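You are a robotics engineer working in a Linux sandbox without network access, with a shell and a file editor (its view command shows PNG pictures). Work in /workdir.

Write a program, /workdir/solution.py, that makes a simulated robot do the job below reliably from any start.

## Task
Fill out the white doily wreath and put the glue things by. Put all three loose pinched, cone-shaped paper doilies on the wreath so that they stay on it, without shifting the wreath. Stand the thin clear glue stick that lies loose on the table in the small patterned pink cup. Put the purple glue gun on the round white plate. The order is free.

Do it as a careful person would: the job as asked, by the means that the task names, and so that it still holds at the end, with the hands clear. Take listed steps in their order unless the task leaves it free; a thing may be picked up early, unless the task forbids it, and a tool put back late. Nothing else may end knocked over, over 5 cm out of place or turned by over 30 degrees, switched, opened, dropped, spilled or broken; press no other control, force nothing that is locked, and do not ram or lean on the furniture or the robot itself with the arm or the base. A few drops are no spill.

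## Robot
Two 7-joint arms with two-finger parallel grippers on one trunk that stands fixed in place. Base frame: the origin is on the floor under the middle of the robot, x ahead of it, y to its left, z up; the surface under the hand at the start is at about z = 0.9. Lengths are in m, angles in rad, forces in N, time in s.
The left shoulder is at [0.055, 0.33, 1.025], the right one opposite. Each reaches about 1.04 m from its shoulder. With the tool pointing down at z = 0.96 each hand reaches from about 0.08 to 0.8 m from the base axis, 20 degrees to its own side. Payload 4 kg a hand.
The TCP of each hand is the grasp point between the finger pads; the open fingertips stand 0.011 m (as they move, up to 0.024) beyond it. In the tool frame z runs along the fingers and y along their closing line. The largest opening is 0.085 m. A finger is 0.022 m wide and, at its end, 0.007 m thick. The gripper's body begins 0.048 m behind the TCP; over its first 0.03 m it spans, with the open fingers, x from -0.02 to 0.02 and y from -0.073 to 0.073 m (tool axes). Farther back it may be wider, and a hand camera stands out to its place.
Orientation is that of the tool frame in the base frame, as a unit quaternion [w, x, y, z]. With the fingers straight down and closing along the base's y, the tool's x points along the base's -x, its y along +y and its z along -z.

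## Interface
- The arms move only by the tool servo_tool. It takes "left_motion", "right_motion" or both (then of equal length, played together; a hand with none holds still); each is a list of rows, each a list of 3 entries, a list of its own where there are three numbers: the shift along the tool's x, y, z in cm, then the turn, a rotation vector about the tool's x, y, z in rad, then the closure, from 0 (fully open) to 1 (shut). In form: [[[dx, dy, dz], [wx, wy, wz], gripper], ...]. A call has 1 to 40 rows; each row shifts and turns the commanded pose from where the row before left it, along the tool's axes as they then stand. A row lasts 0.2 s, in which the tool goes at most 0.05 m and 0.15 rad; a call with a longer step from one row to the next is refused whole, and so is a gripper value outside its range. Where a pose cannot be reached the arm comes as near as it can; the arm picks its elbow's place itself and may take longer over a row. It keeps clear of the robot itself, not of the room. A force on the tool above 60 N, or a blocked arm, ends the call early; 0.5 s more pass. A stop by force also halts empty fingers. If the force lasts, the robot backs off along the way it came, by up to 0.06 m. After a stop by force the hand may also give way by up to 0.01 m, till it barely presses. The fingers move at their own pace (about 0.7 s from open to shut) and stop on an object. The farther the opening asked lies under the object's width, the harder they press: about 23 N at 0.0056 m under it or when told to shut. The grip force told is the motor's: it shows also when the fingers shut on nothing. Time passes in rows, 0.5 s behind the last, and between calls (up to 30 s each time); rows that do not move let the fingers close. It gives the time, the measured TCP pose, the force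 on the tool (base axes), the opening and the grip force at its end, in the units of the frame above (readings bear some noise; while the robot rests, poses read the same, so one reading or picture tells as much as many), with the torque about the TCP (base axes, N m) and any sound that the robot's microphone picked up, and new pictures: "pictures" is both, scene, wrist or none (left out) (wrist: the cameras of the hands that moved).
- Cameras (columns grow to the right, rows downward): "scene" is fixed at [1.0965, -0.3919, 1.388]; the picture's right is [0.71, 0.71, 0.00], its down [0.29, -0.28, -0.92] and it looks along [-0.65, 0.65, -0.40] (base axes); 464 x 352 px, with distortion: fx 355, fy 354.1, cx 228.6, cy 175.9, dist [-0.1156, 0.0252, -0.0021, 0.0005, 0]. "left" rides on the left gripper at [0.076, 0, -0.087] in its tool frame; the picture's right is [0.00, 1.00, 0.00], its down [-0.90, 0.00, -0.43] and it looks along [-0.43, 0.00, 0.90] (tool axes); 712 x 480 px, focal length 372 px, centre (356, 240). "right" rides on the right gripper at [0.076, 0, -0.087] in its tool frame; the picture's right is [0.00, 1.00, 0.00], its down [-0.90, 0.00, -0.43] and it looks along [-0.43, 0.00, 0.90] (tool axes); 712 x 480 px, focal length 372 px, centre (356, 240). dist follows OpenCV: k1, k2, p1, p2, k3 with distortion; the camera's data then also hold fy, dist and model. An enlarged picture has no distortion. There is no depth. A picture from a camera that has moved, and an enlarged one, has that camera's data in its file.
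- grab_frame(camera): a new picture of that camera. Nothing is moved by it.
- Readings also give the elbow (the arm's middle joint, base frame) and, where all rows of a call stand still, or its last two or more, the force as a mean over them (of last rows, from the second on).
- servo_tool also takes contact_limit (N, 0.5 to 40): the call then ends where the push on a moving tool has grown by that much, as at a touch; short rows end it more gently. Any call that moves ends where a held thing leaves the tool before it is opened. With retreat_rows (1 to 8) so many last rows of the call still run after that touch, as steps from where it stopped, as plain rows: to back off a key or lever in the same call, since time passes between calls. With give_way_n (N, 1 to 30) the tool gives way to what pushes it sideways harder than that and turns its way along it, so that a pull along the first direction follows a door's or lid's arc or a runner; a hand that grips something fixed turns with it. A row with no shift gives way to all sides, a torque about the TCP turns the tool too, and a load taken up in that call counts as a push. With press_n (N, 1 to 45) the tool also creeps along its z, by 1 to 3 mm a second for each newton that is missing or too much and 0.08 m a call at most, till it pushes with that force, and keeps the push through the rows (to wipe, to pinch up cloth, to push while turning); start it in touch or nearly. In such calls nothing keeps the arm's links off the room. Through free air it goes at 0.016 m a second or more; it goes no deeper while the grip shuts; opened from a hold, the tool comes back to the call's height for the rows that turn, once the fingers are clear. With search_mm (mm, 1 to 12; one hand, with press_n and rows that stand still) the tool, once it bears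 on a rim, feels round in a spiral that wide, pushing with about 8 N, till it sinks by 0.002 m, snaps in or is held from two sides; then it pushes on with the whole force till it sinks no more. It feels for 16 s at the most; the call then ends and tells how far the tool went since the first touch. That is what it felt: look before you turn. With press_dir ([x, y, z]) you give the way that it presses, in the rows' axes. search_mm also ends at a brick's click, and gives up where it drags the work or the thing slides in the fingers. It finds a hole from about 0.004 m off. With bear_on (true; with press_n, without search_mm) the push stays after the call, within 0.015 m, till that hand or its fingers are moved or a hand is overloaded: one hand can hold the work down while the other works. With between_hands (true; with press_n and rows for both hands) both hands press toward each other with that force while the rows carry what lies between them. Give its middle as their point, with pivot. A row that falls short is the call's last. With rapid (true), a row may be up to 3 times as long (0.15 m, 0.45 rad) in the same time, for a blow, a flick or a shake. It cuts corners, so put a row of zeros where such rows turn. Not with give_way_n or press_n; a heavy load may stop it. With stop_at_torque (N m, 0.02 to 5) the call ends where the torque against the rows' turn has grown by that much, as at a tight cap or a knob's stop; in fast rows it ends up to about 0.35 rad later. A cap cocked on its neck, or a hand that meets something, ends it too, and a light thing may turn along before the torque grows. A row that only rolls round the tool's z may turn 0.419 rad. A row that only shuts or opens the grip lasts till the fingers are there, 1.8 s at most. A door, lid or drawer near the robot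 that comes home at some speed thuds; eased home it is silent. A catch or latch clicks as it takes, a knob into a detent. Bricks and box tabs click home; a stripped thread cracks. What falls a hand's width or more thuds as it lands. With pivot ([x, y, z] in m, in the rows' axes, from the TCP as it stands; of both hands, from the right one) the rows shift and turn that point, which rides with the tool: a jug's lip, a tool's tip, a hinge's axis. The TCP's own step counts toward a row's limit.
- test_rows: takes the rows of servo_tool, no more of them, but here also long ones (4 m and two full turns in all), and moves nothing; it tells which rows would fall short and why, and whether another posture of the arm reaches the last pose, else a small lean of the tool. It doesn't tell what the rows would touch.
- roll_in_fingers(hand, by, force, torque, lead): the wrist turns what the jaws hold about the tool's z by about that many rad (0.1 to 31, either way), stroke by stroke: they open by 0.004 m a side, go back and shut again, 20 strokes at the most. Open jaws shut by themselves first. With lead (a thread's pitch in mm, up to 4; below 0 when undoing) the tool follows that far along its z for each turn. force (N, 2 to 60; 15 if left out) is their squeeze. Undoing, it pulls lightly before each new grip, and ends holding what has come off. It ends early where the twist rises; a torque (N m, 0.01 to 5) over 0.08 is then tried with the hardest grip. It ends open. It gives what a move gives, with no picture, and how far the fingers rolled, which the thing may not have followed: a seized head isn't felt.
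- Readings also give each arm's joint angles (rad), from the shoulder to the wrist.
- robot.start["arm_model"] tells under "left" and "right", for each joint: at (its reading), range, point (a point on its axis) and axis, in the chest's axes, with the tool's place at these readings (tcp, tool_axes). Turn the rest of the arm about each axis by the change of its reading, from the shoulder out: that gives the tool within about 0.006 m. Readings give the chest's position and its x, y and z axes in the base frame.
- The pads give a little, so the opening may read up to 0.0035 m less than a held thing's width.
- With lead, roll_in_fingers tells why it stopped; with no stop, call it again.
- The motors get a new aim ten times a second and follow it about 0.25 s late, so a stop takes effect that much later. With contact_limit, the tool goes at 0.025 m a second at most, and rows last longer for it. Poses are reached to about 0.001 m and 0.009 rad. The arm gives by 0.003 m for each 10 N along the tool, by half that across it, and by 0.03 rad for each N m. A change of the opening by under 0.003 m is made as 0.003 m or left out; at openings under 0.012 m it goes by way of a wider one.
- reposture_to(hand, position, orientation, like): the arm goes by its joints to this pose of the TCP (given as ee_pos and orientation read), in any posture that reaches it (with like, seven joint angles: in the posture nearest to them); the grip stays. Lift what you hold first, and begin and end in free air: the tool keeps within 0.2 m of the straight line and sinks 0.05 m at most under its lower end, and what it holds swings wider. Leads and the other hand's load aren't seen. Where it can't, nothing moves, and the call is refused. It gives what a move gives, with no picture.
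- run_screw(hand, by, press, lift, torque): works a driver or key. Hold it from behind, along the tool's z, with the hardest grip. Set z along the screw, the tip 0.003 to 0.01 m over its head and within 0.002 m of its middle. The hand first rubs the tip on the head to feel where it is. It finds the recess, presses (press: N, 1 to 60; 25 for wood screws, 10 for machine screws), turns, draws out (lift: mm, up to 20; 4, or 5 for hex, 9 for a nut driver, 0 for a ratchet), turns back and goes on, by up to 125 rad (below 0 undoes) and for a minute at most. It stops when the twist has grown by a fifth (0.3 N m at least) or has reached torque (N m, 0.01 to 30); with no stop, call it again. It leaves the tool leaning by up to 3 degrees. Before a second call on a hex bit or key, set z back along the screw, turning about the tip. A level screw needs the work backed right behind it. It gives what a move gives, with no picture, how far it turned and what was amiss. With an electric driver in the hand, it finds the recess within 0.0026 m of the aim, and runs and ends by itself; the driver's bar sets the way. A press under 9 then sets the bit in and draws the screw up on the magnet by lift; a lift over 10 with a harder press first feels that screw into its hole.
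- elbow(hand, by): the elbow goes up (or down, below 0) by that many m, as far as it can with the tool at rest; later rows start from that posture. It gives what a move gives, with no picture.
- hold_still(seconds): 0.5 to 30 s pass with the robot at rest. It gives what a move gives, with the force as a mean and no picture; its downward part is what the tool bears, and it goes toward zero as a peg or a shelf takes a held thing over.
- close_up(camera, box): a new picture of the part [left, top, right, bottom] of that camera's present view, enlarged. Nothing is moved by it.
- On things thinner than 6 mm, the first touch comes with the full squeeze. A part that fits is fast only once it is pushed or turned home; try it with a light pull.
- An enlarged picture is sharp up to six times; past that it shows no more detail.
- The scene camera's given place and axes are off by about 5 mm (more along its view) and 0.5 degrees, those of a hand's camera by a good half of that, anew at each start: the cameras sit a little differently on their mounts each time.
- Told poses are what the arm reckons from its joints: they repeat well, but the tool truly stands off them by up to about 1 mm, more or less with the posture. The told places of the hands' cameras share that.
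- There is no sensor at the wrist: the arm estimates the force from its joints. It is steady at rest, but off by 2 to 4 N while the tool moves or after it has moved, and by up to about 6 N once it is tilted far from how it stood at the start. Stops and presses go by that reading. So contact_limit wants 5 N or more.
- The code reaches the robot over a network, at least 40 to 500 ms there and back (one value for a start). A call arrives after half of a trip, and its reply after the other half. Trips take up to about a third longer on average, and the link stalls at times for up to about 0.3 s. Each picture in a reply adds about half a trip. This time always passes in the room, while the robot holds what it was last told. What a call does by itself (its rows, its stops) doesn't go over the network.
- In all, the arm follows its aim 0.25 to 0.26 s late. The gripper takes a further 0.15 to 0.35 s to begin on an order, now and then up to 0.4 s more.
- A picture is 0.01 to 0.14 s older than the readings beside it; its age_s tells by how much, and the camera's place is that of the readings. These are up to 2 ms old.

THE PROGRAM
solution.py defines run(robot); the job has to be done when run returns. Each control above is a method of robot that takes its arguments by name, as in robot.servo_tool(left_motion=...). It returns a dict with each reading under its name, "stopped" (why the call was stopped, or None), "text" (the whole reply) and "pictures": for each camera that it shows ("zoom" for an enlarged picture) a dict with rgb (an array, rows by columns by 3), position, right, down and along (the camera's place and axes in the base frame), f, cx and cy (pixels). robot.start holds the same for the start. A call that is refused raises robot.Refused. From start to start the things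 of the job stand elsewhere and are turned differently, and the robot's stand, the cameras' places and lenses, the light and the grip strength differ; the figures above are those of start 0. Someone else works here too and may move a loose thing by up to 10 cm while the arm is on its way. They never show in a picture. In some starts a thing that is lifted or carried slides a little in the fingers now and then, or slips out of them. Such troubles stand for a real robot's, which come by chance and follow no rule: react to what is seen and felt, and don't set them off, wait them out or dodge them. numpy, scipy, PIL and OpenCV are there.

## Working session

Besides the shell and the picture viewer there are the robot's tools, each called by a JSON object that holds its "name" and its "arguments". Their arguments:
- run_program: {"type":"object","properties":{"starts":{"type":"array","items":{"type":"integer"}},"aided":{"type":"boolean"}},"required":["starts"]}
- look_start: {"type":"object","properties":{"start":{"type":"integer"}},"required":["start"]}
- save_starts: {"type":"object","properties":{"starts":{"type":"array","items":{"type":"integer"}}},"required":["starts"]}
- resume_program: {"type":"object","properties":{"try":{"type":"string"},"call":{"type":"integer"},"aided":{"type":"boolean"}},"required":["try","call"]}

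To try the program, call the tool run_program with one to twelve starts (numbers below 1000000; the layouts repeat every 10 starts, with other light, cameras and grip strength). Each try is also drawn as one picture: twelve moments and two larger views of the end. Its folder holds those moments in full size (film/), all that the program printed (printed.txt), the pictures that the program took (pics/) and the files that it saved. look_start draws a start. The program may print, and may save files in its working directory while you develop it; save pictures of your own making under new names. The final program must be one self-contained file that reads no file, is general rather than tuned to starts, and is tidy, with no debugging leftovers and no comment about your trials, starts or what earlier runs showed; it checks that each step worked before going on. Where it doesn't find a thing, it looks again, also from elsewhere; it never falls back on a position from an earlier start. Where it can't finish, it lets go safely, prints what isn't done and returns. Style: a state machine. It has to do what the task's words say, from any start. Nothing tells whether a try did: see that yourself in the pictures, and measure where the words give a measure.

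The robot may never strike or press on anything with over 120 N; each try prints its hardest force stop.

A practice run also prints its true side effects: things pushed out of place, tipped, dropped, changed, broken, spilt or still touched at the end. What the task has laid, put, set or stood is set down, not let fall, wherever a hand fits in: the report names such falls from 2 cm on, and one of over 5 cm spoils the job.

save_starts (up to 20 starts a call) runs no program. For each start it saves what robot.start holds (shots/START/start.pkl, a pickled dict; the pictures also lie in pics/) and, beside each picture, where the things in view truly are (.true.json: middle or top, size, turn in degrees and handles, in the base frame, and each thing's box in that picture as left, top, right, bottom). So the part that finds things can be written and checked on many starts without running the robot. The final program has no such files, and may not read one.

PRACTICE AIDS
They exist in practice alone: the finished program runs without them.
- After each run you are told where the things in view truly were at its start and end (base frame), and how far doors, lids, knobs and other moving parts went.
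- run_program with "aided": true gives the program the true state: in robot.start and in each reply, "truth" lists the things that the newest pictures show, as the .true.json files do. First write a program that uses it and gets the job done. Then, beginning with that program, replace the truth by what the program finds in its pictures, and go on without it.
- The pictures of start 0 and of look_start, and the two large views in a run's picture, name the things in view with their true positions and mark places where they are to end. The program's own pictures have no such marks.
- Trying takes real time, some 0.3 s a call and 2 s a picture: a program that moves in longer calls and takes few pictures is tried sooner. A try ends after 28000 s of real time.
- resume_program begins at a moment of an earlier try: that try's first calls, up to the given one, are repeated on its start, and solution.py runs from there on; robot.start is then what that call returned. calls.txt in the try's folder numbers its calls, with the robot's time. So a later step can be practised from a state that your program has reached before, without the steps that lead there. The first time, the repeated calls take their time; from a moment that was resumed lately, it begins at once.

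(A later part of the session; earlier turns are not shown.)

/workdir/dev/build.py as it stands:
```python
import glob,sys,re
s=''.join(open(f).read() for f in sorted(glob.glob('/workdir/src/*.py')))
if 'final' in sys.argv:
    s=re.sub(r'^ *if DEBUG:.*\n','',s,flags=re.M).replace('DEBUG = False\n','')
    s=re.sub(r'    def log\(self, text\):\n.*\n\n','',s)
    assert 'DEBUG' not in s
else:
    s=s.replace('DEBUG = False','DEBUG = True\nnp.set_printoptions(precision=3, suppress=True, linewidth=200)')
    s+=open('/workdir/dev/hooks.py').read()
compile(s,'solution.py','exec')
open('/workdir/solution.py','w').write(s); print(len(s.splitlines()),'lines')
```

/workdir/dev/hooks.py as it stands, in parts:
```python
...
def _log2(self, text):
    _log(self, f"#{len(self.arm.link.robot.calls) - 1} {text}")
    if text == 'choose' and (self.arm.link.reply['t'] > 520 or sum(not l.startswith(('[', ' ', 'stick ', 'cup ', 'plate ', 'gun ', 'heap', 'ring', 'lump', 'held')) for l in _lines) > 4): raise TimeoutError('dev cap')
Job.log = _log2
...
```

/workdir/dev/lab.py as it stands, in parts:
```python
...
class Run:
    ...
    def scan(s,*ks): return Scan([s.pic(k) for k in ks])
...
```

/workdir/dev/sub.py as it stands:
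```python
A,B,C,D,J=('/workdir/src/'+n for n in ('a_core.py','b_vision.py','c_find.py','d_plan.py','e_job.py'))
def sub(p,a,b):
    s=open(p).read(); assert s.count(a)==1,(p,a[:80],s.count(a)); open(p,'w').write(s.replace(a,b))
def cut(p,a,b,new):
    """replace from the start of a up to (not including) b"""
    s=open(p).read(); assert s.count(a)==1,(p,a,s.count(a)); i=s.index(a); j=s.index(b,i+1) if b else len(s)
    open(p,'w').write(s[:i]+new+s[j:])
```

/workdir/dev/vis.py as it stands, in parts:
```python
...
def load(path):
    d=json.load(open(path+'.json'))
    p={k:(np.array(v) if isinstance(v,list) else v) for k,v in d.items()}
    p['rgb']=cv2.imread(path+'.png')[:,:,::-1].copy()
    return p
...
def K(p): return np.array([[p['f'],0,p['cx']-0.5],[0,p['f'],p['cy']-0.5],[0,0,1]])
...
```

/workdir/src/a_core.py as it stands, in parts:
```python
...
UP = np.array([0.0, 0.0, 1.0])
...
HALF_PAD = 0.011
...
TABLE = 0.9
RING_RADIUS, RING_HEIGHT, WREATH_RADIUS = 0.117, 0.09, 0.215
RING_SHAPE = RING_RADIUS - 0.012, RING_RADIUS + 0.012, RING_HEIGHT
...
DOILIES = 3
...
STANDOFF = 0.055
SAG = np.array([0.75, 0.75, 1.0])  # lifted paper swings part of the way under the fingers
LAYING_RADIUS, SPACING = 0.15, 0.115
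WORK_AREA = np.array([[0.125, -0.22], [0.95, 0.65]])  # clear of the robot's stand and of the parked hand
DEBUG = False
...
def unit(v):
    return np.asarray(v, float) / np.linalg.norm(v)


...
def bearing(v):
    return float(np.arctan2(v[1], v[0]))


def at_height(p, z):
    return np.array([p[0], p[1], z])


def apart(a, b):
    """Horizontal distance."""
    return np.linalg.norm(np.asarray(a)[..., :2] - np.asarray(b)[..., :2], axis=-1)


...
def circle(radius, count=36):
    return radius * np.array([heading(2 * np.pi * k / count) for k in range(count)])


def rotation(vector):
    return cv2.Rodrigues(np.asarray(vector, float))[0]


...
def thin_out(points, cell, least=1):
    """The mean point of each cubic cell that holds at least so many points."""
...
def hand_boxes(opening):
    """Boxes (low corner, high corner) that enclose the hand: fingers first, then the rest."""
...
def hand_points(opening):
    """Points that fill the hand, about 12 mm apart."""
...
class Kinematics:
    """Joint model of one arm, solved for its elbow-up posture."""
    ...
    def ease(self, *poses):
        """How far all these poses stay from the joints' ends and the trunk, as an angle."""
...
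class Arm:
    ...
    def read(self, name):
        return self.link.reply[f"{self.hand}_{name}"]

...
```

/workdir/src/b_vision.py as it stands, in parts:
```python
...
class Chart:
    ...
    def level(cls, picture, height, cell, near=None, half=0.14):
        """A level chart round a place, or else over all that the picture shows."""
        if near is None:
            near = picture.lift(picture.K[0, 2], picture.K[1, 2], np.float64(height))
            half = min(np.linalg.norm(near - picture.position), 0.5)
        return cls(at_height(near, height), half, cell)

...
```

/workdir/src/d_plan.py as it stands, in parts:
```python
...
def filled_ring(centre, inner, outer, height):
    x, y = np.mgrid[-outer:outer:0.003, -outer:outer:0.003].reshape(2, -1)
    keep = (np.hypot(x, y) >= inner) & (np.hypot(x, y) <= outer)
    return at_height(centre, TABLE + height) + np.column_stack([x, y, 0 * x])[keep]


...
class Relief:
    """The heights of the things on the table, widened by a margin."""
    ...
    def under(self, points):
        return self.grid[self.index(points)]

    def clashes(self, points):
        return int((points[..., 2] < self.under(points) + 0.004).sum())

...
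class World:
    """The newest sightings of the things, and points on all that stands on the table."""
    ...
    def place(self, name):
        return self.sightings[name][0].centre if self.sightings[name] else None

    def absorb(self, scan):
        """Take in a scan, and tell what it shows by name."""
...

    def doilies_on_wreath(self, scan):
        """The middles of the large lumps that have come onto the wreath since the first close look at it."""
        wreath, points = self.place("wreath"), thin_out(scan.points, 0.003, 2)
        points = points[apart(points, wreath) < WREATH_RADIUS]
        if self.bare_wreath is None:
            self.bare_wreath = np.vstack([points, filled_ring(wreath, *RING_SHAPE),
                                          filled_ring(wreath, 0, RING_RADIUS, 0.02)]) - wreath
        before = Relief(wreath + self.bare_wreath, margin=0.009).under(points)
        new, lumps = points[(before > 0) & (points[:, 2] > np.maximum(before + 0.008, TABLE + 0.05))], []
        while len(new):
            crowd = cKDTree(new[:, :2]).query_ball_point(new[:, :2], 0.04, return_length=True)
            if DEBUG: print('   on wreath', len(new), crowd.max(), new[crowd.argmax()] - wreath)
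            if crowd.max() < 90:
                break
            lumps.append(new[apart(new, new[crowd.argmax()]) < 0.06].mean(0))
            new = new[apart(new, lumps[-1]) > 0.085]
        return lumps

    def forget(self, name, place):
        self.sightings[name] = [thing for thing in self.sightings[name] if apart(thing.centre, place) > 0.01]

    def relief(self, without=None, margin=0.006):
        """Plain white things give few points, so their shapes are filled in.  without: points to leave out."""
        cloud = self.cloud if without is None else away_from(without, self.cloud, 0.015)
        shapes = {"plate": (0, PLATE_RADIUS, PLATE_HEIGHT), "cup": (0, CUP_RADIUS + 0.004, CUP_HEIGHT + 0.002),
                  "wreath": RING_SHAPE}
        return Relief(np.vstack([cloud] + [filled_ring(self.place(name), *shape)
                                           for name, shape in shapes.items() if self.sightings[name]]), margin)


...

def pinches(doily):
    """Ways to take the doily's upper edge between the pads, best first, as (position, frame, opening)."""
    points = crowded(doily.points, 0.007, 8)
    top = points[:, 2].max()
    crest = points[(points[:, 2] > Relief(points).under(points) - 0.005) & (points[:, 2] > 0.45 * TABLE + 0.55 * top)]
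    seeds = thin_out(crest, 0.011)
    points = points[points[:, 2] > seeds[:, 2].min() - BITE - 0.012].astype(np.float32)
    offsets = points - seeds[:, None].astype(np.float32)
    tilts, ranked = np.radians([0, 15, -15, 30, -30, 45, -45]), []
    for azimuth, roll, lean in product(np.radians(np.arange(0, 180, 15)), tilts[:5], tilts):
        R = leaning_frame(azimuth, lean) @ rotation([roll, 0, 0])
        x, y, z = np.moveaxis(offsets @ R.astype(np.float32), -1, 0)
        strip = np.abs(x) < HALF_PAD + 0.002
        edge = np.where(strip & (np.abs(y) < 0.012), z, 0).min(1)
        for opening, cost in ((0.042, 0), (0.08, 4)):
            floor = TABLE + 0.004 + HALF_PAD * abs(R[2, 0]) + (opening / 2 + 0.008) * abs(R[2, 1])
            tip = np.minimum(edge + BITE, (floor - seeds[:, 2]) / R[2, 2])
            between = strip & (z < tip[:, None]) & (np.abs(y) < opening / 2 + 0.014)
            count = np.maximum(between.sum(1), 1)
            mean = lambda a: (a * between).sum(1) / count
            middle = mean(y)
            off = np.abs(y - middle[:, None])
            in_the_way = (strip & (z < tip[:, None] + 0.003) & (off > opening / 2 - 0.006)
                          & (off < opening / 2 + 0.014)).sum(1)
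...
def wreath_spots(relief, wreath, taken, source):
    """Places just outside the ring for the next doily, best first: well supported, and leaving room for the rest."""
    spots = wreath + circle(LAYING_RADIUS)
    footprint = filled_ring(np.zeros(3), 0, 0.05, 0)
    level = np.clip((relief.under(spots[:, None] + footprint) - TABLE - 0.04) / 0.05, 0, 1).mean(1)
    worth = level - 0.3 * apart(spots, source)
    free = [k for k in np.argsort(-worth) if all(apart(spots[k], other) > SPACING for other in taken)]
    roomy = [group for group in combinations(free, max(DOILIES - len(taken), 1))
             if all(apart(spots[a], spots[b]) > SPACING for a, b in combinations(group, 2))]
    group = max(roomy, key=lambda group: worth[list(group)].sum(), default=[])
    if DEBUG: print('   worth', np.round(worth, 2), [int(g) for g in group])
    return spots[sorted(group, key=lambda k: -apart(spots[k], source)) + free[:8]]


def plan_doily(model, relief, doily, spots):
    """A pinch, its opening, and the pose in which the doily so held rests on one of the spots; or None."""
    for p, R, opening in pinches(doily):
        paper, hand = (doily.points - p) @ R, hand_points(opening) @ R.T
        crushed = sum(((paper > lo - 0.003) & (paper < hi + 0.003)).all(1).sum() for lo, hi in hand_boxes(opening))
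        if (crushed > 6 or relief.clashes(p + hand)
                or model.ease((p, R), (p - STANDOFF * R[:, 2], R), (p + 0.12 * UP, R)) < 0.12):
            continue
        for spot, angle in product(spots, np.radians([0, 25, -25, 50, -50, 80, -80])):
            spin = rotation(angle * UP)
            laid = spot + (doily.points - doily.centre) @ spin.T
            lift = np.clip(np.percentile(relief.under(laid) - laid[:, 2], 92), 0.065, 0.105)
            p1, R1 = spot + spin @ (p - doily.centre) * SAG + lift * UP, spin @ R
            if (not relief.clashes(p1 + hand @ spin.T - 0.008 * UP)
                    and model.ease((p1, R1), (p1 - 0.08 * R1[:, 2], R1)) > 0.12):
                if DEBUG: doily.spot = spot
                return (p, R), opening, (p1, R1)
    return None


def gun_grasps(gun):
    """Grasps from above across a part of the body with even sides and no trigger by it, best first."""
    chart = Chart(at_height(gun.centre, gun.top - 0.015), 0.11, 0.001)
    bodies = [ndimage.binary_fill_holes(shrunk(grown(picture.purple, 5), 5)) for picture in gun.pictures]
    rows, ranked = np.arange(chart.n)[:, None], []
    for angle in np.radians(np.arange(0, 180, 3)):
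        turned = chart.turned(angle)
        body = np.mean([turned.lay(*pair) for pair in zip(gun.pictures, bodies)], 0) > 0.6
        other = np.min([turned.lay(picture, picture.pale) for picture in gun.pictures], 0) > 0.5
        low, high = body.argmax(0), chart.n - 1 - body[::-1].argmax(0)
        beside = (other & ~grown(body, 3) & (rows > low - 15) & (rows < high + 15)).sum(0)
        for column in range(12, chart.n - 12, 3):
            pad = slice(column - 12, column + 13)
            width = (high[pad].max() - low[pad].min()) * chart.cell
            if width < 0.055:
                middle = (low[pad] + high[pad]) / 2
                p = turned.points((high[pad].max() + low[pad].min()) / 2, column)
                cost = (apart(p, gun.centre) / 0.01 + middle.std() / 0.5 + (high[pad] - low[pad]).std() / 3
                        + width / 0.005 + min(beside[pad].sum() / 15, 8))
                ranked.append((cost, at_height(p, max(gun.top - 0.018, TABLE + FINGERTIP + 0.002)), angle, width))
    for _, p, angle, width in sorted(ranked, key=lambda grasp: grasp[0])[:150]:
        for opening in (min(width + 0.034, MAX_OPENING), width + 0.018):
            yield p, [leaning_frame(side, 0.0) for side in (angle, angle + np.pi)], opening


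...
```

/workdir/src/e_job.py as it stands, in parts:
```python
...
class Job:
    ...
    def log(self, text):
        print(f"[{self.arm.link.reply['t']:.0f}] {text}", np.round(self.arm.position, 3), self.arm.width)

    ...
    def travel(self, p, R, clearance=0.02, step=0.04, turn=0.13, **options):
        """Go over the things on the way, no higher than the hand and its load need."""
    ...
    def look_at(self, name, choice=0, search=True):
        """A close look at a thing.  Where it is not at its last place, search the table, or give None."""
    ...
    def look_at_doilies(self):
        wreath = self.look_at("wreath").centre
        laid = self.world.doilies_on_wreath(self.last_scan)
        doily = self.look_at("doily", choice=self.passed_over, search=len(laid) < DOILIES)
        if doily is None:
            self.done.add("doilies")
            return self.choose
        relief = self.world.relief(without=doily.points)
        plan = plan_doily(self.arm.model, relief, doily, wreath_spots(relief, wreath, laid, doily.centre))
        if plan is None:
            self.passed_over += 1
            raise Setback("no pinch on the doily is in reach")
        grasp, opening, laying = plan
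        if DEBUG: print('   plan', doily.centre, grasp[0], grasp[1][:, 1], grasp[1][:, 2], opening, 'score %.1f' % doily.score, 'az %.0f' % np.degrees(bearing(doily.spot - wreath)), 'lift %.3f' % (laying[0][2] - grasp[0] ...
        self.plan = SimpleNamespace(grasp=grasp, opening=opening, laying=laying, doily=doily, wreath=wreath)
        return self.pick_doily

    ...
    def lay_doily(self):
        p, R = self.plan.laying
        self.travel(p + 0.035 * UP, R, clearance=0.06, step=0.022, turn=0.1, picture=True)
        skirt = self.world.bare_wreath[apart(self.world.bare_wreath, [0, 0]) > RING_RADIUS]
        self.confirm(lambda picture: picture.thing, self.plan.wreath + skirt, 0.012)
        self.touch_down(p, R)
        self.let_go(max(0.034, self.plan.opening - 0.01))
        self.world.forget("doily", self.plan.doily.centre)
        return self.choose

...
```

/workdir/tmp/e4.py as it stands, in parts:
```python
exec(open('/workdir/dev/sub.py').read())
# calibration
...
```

View /workdir/tmp/m.png

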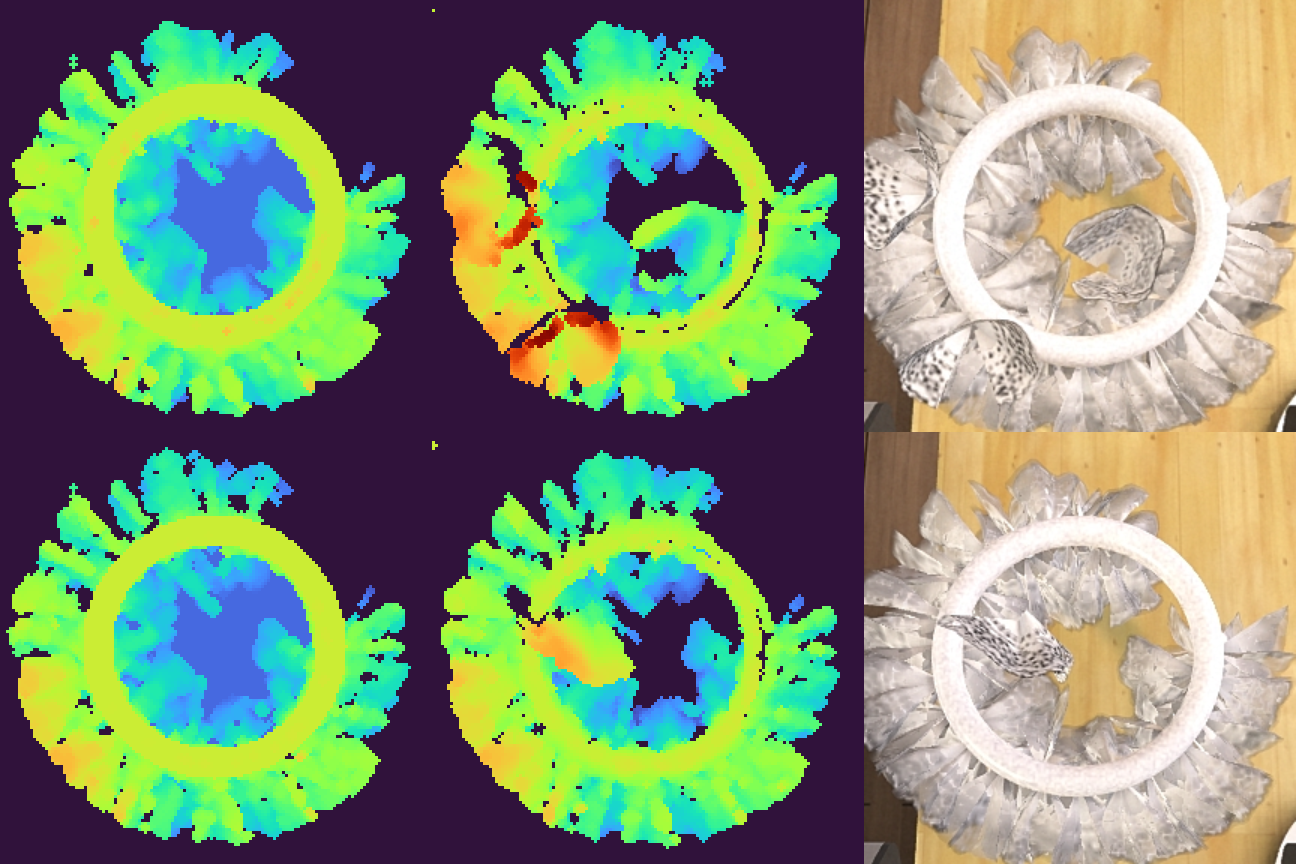

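```bash
cd /workdir && cat > tmp/e5.py <<'E'
exec(open('/workdir/dev/sub.py').read())
sub(A,'SAG = np.array([0.75, 0.75, 1.0])  # lifted paper swings part of the way under the fingers\n','')
sub(A,'LAYING_RADIUS, SPACING = 0.15, 0.115\n','HOLE_RADIUS, LAYING_RADIUS, SPACING = 0.09, 0.152, 0.115\n')
cut(D,'    def doilies_on_wreath(','    def forget(','''    def doilies_on_wreath(self, scan):
        """The large lumps that have come since the first close look at the wreath: on it, and in its hole."""
        wreath, points = self.place("wreath"), thin_out(scan.points, 0.003, 2)
        points = points[apart(points, wreath) < WREATH_RADIUS]
        if self.bare_wreath is None:
            self.bare_wreath = np.vstack([points, filled_ring(wreath, *RING_SHAPE),
                                          filled_ring(wreath, 0, RING_RADIUS, 0.02)]) - wreath
        before = Relief(wreath + self.bare_wreath, margin=0.009).under(points)
        new = points[(before > 0) & (points[:, 2] > np.maximum(before + 0.008, TABLE + 0.04))]
        laid, sunk = [], []
        while len(new):
            crowd = cKDTree(new[:, :2]).query_ball_point(new[:, :2], 0.04, return_length=True)
            if DEBUG: print('   on wreath', len(new), crowd.max(), new[crowd.argmax()] - wreath)
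            if crowd.max() < 90:
                break
            lump = new[apart(new, new[crowd.argmax()]) < 0.06]
            doily = SimpleNamespace(centre=at_height(lump.mean(0), TABLE), points=lump)
            (sunk if apart(doily.centre, wreath) < HOLE_RADIUS else laid).append(doily)
            new = new[apart(new, doily.centre) > 0.085]
        return laid, sunk

''')
sub(D,'''        return Relief(np.vstack([cloud] + [filled_ring(self.place(name), *shape)
                                           for name, shape in shapes.items() if self.sightings[name]]), margin)
''','''        parts = [filled_ring(self.place(name), *shape) for name, shape in shapes.items() if self.sightings[name]]
        if self.bare_wreath is not None and self.sightings["wreath"]:
            parts.append(self.place("wreath") + self.bare_wreath)
        return Relief(np.vstack([cloud, *parts]), margin)
''')
sub(D,'def pinches(doily):','def pinches(relief, doily):')
sub(D,'(points[:, 2] > 0.45 * TABLE + 0.55 * top)]','(points[:, 2] > top - 0.035)]')
sub(D,'''    points = points[points[:, 2] > seeds''','''    ground = np.maximum(relief.under(seeds[:, None] + circle(0.012, 8)).max(1), TABLE)
    points = points[points[:, 2] > seeds''')
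sub(D,'floor = TABLE + 0.004 + HALF_PAD','floor = ground + 0.004 + HALF_PAD')
sub(D,'all(apart(spots[k], other) > SPACING for other in taken)]','all(apart(spots[k], other.centre) > SPACING for other in taken)]')
cut(D,'def plan_doily(','def gun_grasps(','''def layings(relief, doily, p, R, wreath, spots):
    """Poses that rest the doily so held on one of the spots, each with a place to come down from.

    Lifted paper swings under the fingers.  It is best turned so that the swing runs along the ring,
    and comes down at a slant that undoes the swing.
    """
    swing = at_height(p + 0.012 * R[:, 2] - doily.centre, 0)
    foot = max(doily.points[:, 2].max() - 0.08 - TABLE, 0)
    for spot in spots:
        across_ring = lambda angle: abs(unit(spot - wreath) @ rotation(angle * UP) @ swing)
        for angle in sorted(np.radians(np.arange(-100, 101, 20)), key=lambda a: across_ring(a) / 0.012 + abs(a)):
            spin = rotation(angle * UP)
            laid = spot + (doily.points - doily.centre) @ spin.T
            lift = np.clip(np.percentile(relief.under(laid) - laid[:, 2], 92), 0.065 - foot, 0.105 - foot)
            rest = spot + spin @ (p - doily.centre) + lift * UP
            if DEBUG: doily.spot, doily.angle, doily.across = spot, angle, across_ring(angle)
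            yield rest, spin @ R, rest - 1.3 * spin @ swing + 0.04 * UP


def plan_doily(model, relief, doily, wreath, spots):
    """A pinch, its opening, and a way to lay the doily so held; or None."""
    for p, R, opening in pinches(relief, doily):
        paper, hand = (doily.points - p) @ R, hand_points(opening)
        crushed = sum(((paper > lo - 0.003) & (paper < hi + 0.003)).all(1).sum() for lo, hi in hand_boxes(opening))
        if (crushed > 6 or relief.clashes(p + hand @ R.T)
                or model.ease((p, R), (p - STANDOFF * R[:, 2], R), (p + 0.14 * UP, R)) < 0.12):
            continue
        for p1, R1, above in layings(relief, doily, p, R, wreath, spots):
            if (not relief.clashes(p1 + hand @ R1.T - 0.008 * UP)
                    and model.ease((p1, R1), (above + 0.03 * UP, R1), (p1 - 0.08 * R1[:, 2], R1)) > 0.12):
                return (p, R), opening, (p1, R1, above)
    return None


''')
cut(J,'''        laid = self.world.doilies_on_wreath(''','''        if plan is None:''','''        laid, sunk = self.world.doilies_on_wreath(self.last_scan)
        doily = self.look_at("doily", choice=self.passed_over, search=len(laid + sunk) < DOILIES)
        if doily is None and sunk:
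            self.scan(sunk[0].centre, 0.36, 6)
            doily = (self.world.doilies_on_wreath(self.last_scan)[1] or sunk)[0]
        if doily is None:
            self.done.add("doilies")
            return self.choose
        relief = self.world.relief(without=doily.points)
        plan = plan_doily(self.arm.model, relief, doily, wreath, wreath_spots(relief, wreath, laid, doily.centre))
''')
sub(J,"'lift %.3f' % (laying[0][2] - grasp[0][2]))","'lift %.3f' % (laying[0][2] - grasp[0][2]), 'turn %.0f across %.3f' % (np.degrees(doily.angle), doily.across))")
sub(J,'''        p, R = self.plan.laying
        self.travel(p + 0.035 * UP, R,''','''        p, R, above = self.plan.laying
        self.travel(above, R,''')
E
python3 tmp/e5.py; python3 dev/build.py; cat > tmp/v12.py <<'E'
exec(open('/workdir/dev/lab.py').read())
import re
def marks(r,w): return [int(re.search(r'#(\d+)',l)[1]) for l in open(r.dir+'/log.txt').read().splitlines() if '] #' in l and w in l]
def show(d,plan,W,t):
    if plan is None: print('   none'); return
    (p,R),o,(p1,R1,a)=plan
    print('  ',d.centre.round(3),'p',p.round(3),'z',R[:,2].round(2),o,'score %.1f az %.0f turn %.0f across %.3f lift %.3f %.1fs'%(d.score,np.degrees(bearing(d.spot-W)),np.degrees(d.angle),d.across,p1[2]-p[2],time.time()-t),(a-p1).round(3))
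import builtins; P=builtins.print
def print(*a,**k):
    if str(a[0]).startswith('  ') and not str(a[0]).startswith(('   on','   wor')) or str(a[0]).startswith('01'): P(*a,**k)
DEBUG=True
for run in sys.argv[1:]:
    r=Run(run); print(run); model=Kinematics(r.calls[0][2],'left'); L=marks(r,'look_at_doilies'); K=marks(r,'pick_doily'); w=World(); w.absorb(r.scan(6,7,8))
    for j,k in enumerate(L):
        s=r.scan(k+1,k+2,k+3); w.absorb(s); laid,sunk=w.doilies_on_wreath(s); W=w.place('wreath'); print('  laid',[round(apart(d.centre,W),3) for d in laid],'sunk',[round(apart(d.centre,W),3) for d in sunk])
        ds=list(sunk)
        if j<len(K):
            f=w.absorb(r.scan(*range(K[j]-5,K[j]+1))); tcp=np.array(r.calls[K[j]+2][2]['left_ee_pos'])
            ds.append(min(f['doily'],key=lambda d:apart(d.centre,tcp)))
        for d in ds:
            t=time.time(); rel=w.relief(without=d.points); show(d,plan_doily(model,rel,d,W,wreath_spots(rel,W,laid,d.centre)),W,t)
E
(python3 tmp/v12.py 011_start8 011_start12 > tmp/o1.txt 2>&1 &  python3 tmp/v12.py 010_start6 011_start5 > tmp/o2.txt 2>&1; wait); cat tmp/o1.txt tmp/o2.txt | sed 's/np.float64//g; s/  */ /g'
```

```text
1527 lines
011_start8
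 laid [] sunk []
 [0.636 0.049 0.9 ] p [0.607 0.028 0.95 ] z [ 0.25 -0.07 -0.97] 0.042 score -2.0 az 90 turn -40 across 0.001 lift 0.097 0.4s [0.045 0.001 0.04 ]
 laid [(0.166)] sunk []
 [ 0.601 -0.052 0.9 ] p [ 0.594 -0.057 0.962] z [ 0.43 0.25 -0.87] 0.042 score 0.9 az 140 turn 0 across 0.001 lift 0.086 0.2s [0.001 0.003 0.04 ]
 laid [(0.154), (0.172)] sunk []
 [0.758 0.051 0.9 ] p [0.78 0.05 0.976] z [ 0.42 -0.35 -0.84] 0.042 score -2.7 az -140 turn -40 across 0.000 lift 0.080 0.2s [-0.022 0.027 0.04 ]
 laid [(0.152), (0.167)] sunk [(0.044)]
 [0.618 0.304 0.9 ] p [0.63 0.331 0.978] z [-0.01 -0.36 -0.93] 0.042 score -1.0 az -140 turn 60 across 0.003 lift 0.060 0.4s [ 0.018 -0.029 0.04 ]
011_start12
 laid [] sunk []
 [0.687 0.099 0.9 ] p [0.69 0.092 0.966] z [ 0.25 0.07 -0.97] 0.042 score -1.4 az 90 turn 0 across 0.007 lift 0.090 0.2s [-0.009 0.009 0.04 ]
 laid [(0.17)] sunk []
 [ 0.651 -0. 0.9 ] p [ 0.644 -0.005 0.962] z [ 0.43 0.25 -0.87] 0.042 score 1.0 az 140 turn 0 across 0.000 lift 0.080 0.2s [0.002 0.002 0.04 ]
 laid [(0.151), (0.17)] sunk []
 [0.808 0.101 0.9 ] p [0.834 0.099 0.962] z [ 0.47 -0.29 -0.84] 0.042 score -1.7 az -140 turn -40 across 0.000 lift 0.081 0.3s [-0.027 0.032 0.04 ]
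 laid [(0.152), (0.169), (0.161)] sunk []
010_start6
 laid [] sunk []
 [0.633 0.049 0.9 ] p [0.602 0.027 0.951] z [ 0.22 0.13 -0.97] 0.042 score -1.9 az 90 turn -40 across 0.002 lift 0.094 0.4s [ 0.046 -0.002 0.04 ]
 laid [] sunk [(0.063)]
 [0.641 0.397 0.9 ] p [0.628 0.405 1.007] z [ 0.22 -0.13 -0.97] 0.042 score -1.2 az -140 turn 0 across 0.004 lift 0.032 0.4s [ 0.013 -0.008 0.04 ]
 [ 0.598 -0.05 0.9 ] p [ 0.587 -0.048 0.961] z [ 0.43 0.25 -0.87] 0.042 score 0.8 az 90 turn 0 across 0.005 lift 0.093 0.3s [ 0.007 -0.007 0.04 ]
 laid [(0.147)] sunk [(0.06)]
 [0.641 0.396 0.9 ] p [0.631 0.404 1.003] z [ 0.22 -0.13 -0.97] 0.042 score -1.8 az -140 turn 0 across 0.002 lift 0.035 0.3s [ 0.011 -0.009 0.04 ]
 [0.756 0.051 0.9 ] p [0.781 0.046 0.962] z [ 0.47 -0.29 -0.84] 0.042 score -2.1 az 110 turn 40 across 0.003 lift 0.090 0.3s [-0.038 -0.018 0.04 ]
 laid [(0.148), (0.165)] sunk [(0.058)]
 [0.641 0.396 0.9 ] p [0.629 0.404 1.006] z [ 0.18 -0.18 -0.97] 0.042 score -1.2 az 110 turn 40 across 0.002 lift 0.033 0.4s [0.015 0.003 0.04 ]
011_start5
 laid [] sunk []
 [0.686 0.15 0.9 ] p [0.656 0.127 0.952] z [ 0.22 0.13 -0.97] 0.042 score -1.9 az 90 turn -20 across 0.011 lift 0.095 0.3s [0.043 0.015 0.04 ]
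 laid [(0.14)] sunk []
 [0.65 0.05 0.9 ] p [0.641 0.05 0.96 ] z [ 0.43 0.25 -0.87] 0.042 score 0.9 az 90 turn 0 across 0.003 lift 0.094 0.2s [ 0.005 -0.004 0.04 ]
 laid [(0.135), (0.143)] sunk []
 [0.808 0.152 0.9 ] p [0.832 0.149 0.969] z [ 0.47 -0.29 -0.84] 0.042 score -2.6 az -140 turn -40 across 0.002 lift 0.080 0.3s [-0.024 0.031 0.04 ]
 laid [(0.132), (0.144), (0.153)] sunk []
```

```bash
cd /workdir && cat > tmp/e6.py <<'E'
exec(open('/workdir/dev/sub.py').read())
sub(D,'0.065 - foot, 0.105 - foot)','0.068 - foot / 2, 0.105)')
sub(D,'''            rest = spot + spin @ (p - doily.centre) + lift * UP
''','''            rest, slant = spot + spin @ (p - doily.centre) + lift * UP, 0.04 * UP - 1.3 * spin @ swing
''')
sub(D,'''            yield rest, spin @ R, rest - 1.3 * spin @ swing + 0.04 * UP
''','''            if relief.clashes(laid + lift * UP + slant) < 0.05 * len(laid):
                yield rest, spin @ R, rest + slant
''')
sub('/workdir/dev/hooks.py',"> 520 or","> 750 or")
sub('/workdir/dev/hooks.py',"for l in _lines) > 4)","for l in _lines) > 5)")
s=open('/workdir/dev/hooks.py').read().replace("'lump', 'held')","'lump', 'held', 'mount')"); open('/workdir/dev/hooks.py','w').write(s)
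sub('/workdir/dev/build.py',"compile(s,","""if 'sink' in sys.argv:
    s+='''
_spots, _n, _run = wreath_spots, [0], run
def wreath_spots(relief, wreath, taken, source):
    spots = _spots(relief, wreath, taken, source); _n[0] += 1
    return wreath + (spots - wreath) * 0.55 if _n[0] == _n[1] else spots
def run(robot):
    _n.append(1 + int(robot.start['left_ee_pos'][0] * 1e4) % 3); _run(robot)
'''
compile(s,""")
E
python3 tmp/e6.py; python3 dev/build.py sink; cat > dev/ends.py <<'E'
"""end state of aided runs, from the last truth that shows each thing"""
import pickle,glob,sys,numpy as np
for d in sorted(glob.glob(f'/workdir/runs/{sys.argv[1]}_*')):
    c=pickle.load(open(d+'/calls.pkl','rb')); last={}
    for n,k,r in c:
        if isinstance(r,dict) and r.get('truth'):
            ds=[x for x in r['truth'] if x['name']=='pinched doily']
            if len(ds)==3: last['d']=ds
            for x in r['truth']: last[x['name']]=x
    W=np.array(last['doily wreath']['centre']); f=lambda a,b: round(float(np.linalg.norm((np.array(a)-b)[:2])),3)
    print(d[-12:],[(f(x['centre'],W),round(np.degrees(np.arctan2(*(np.array(x['centre'])-W)[1::-1]))),x['centre'][2]) for x in last['d']],'wreath yaw',last['doily wreath']['yaw'],
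      'stick',f(last['glue stick']['centre'],np.array(last['candle cup']['top'])),last['glue stick']['centre'][2],'gun',f(last['hot glue gun']['centre'],np.array(last['side plate']['centre'])),last['hot glue gun']['centre'][2])
E
python3 dev/ends.py 011 | head -3
```

```text
1535 lines
s/011_start1 [(0.133, 89, 1.004), (0.139, 146, 1.01), (0.157, -118, 0.993)] wreath yaw 0.0 stick 0.003 0.955 gun 0.002 0.926
/011_start12 [(0.145, 92, 1.009), (0.137, 145, 1.009), (0.152, -135, 0.995)] wreath yaw 0.0 stick 0.002 0.955 gun 0.003 0.926
/011_start16 [(0.146, 159, 1.0), (0.141, 90, 1.012), (0.154, -136, 0.996)] wreath yaw 0.0 stick 0.001 0.955 gun 0.001 0.926
```

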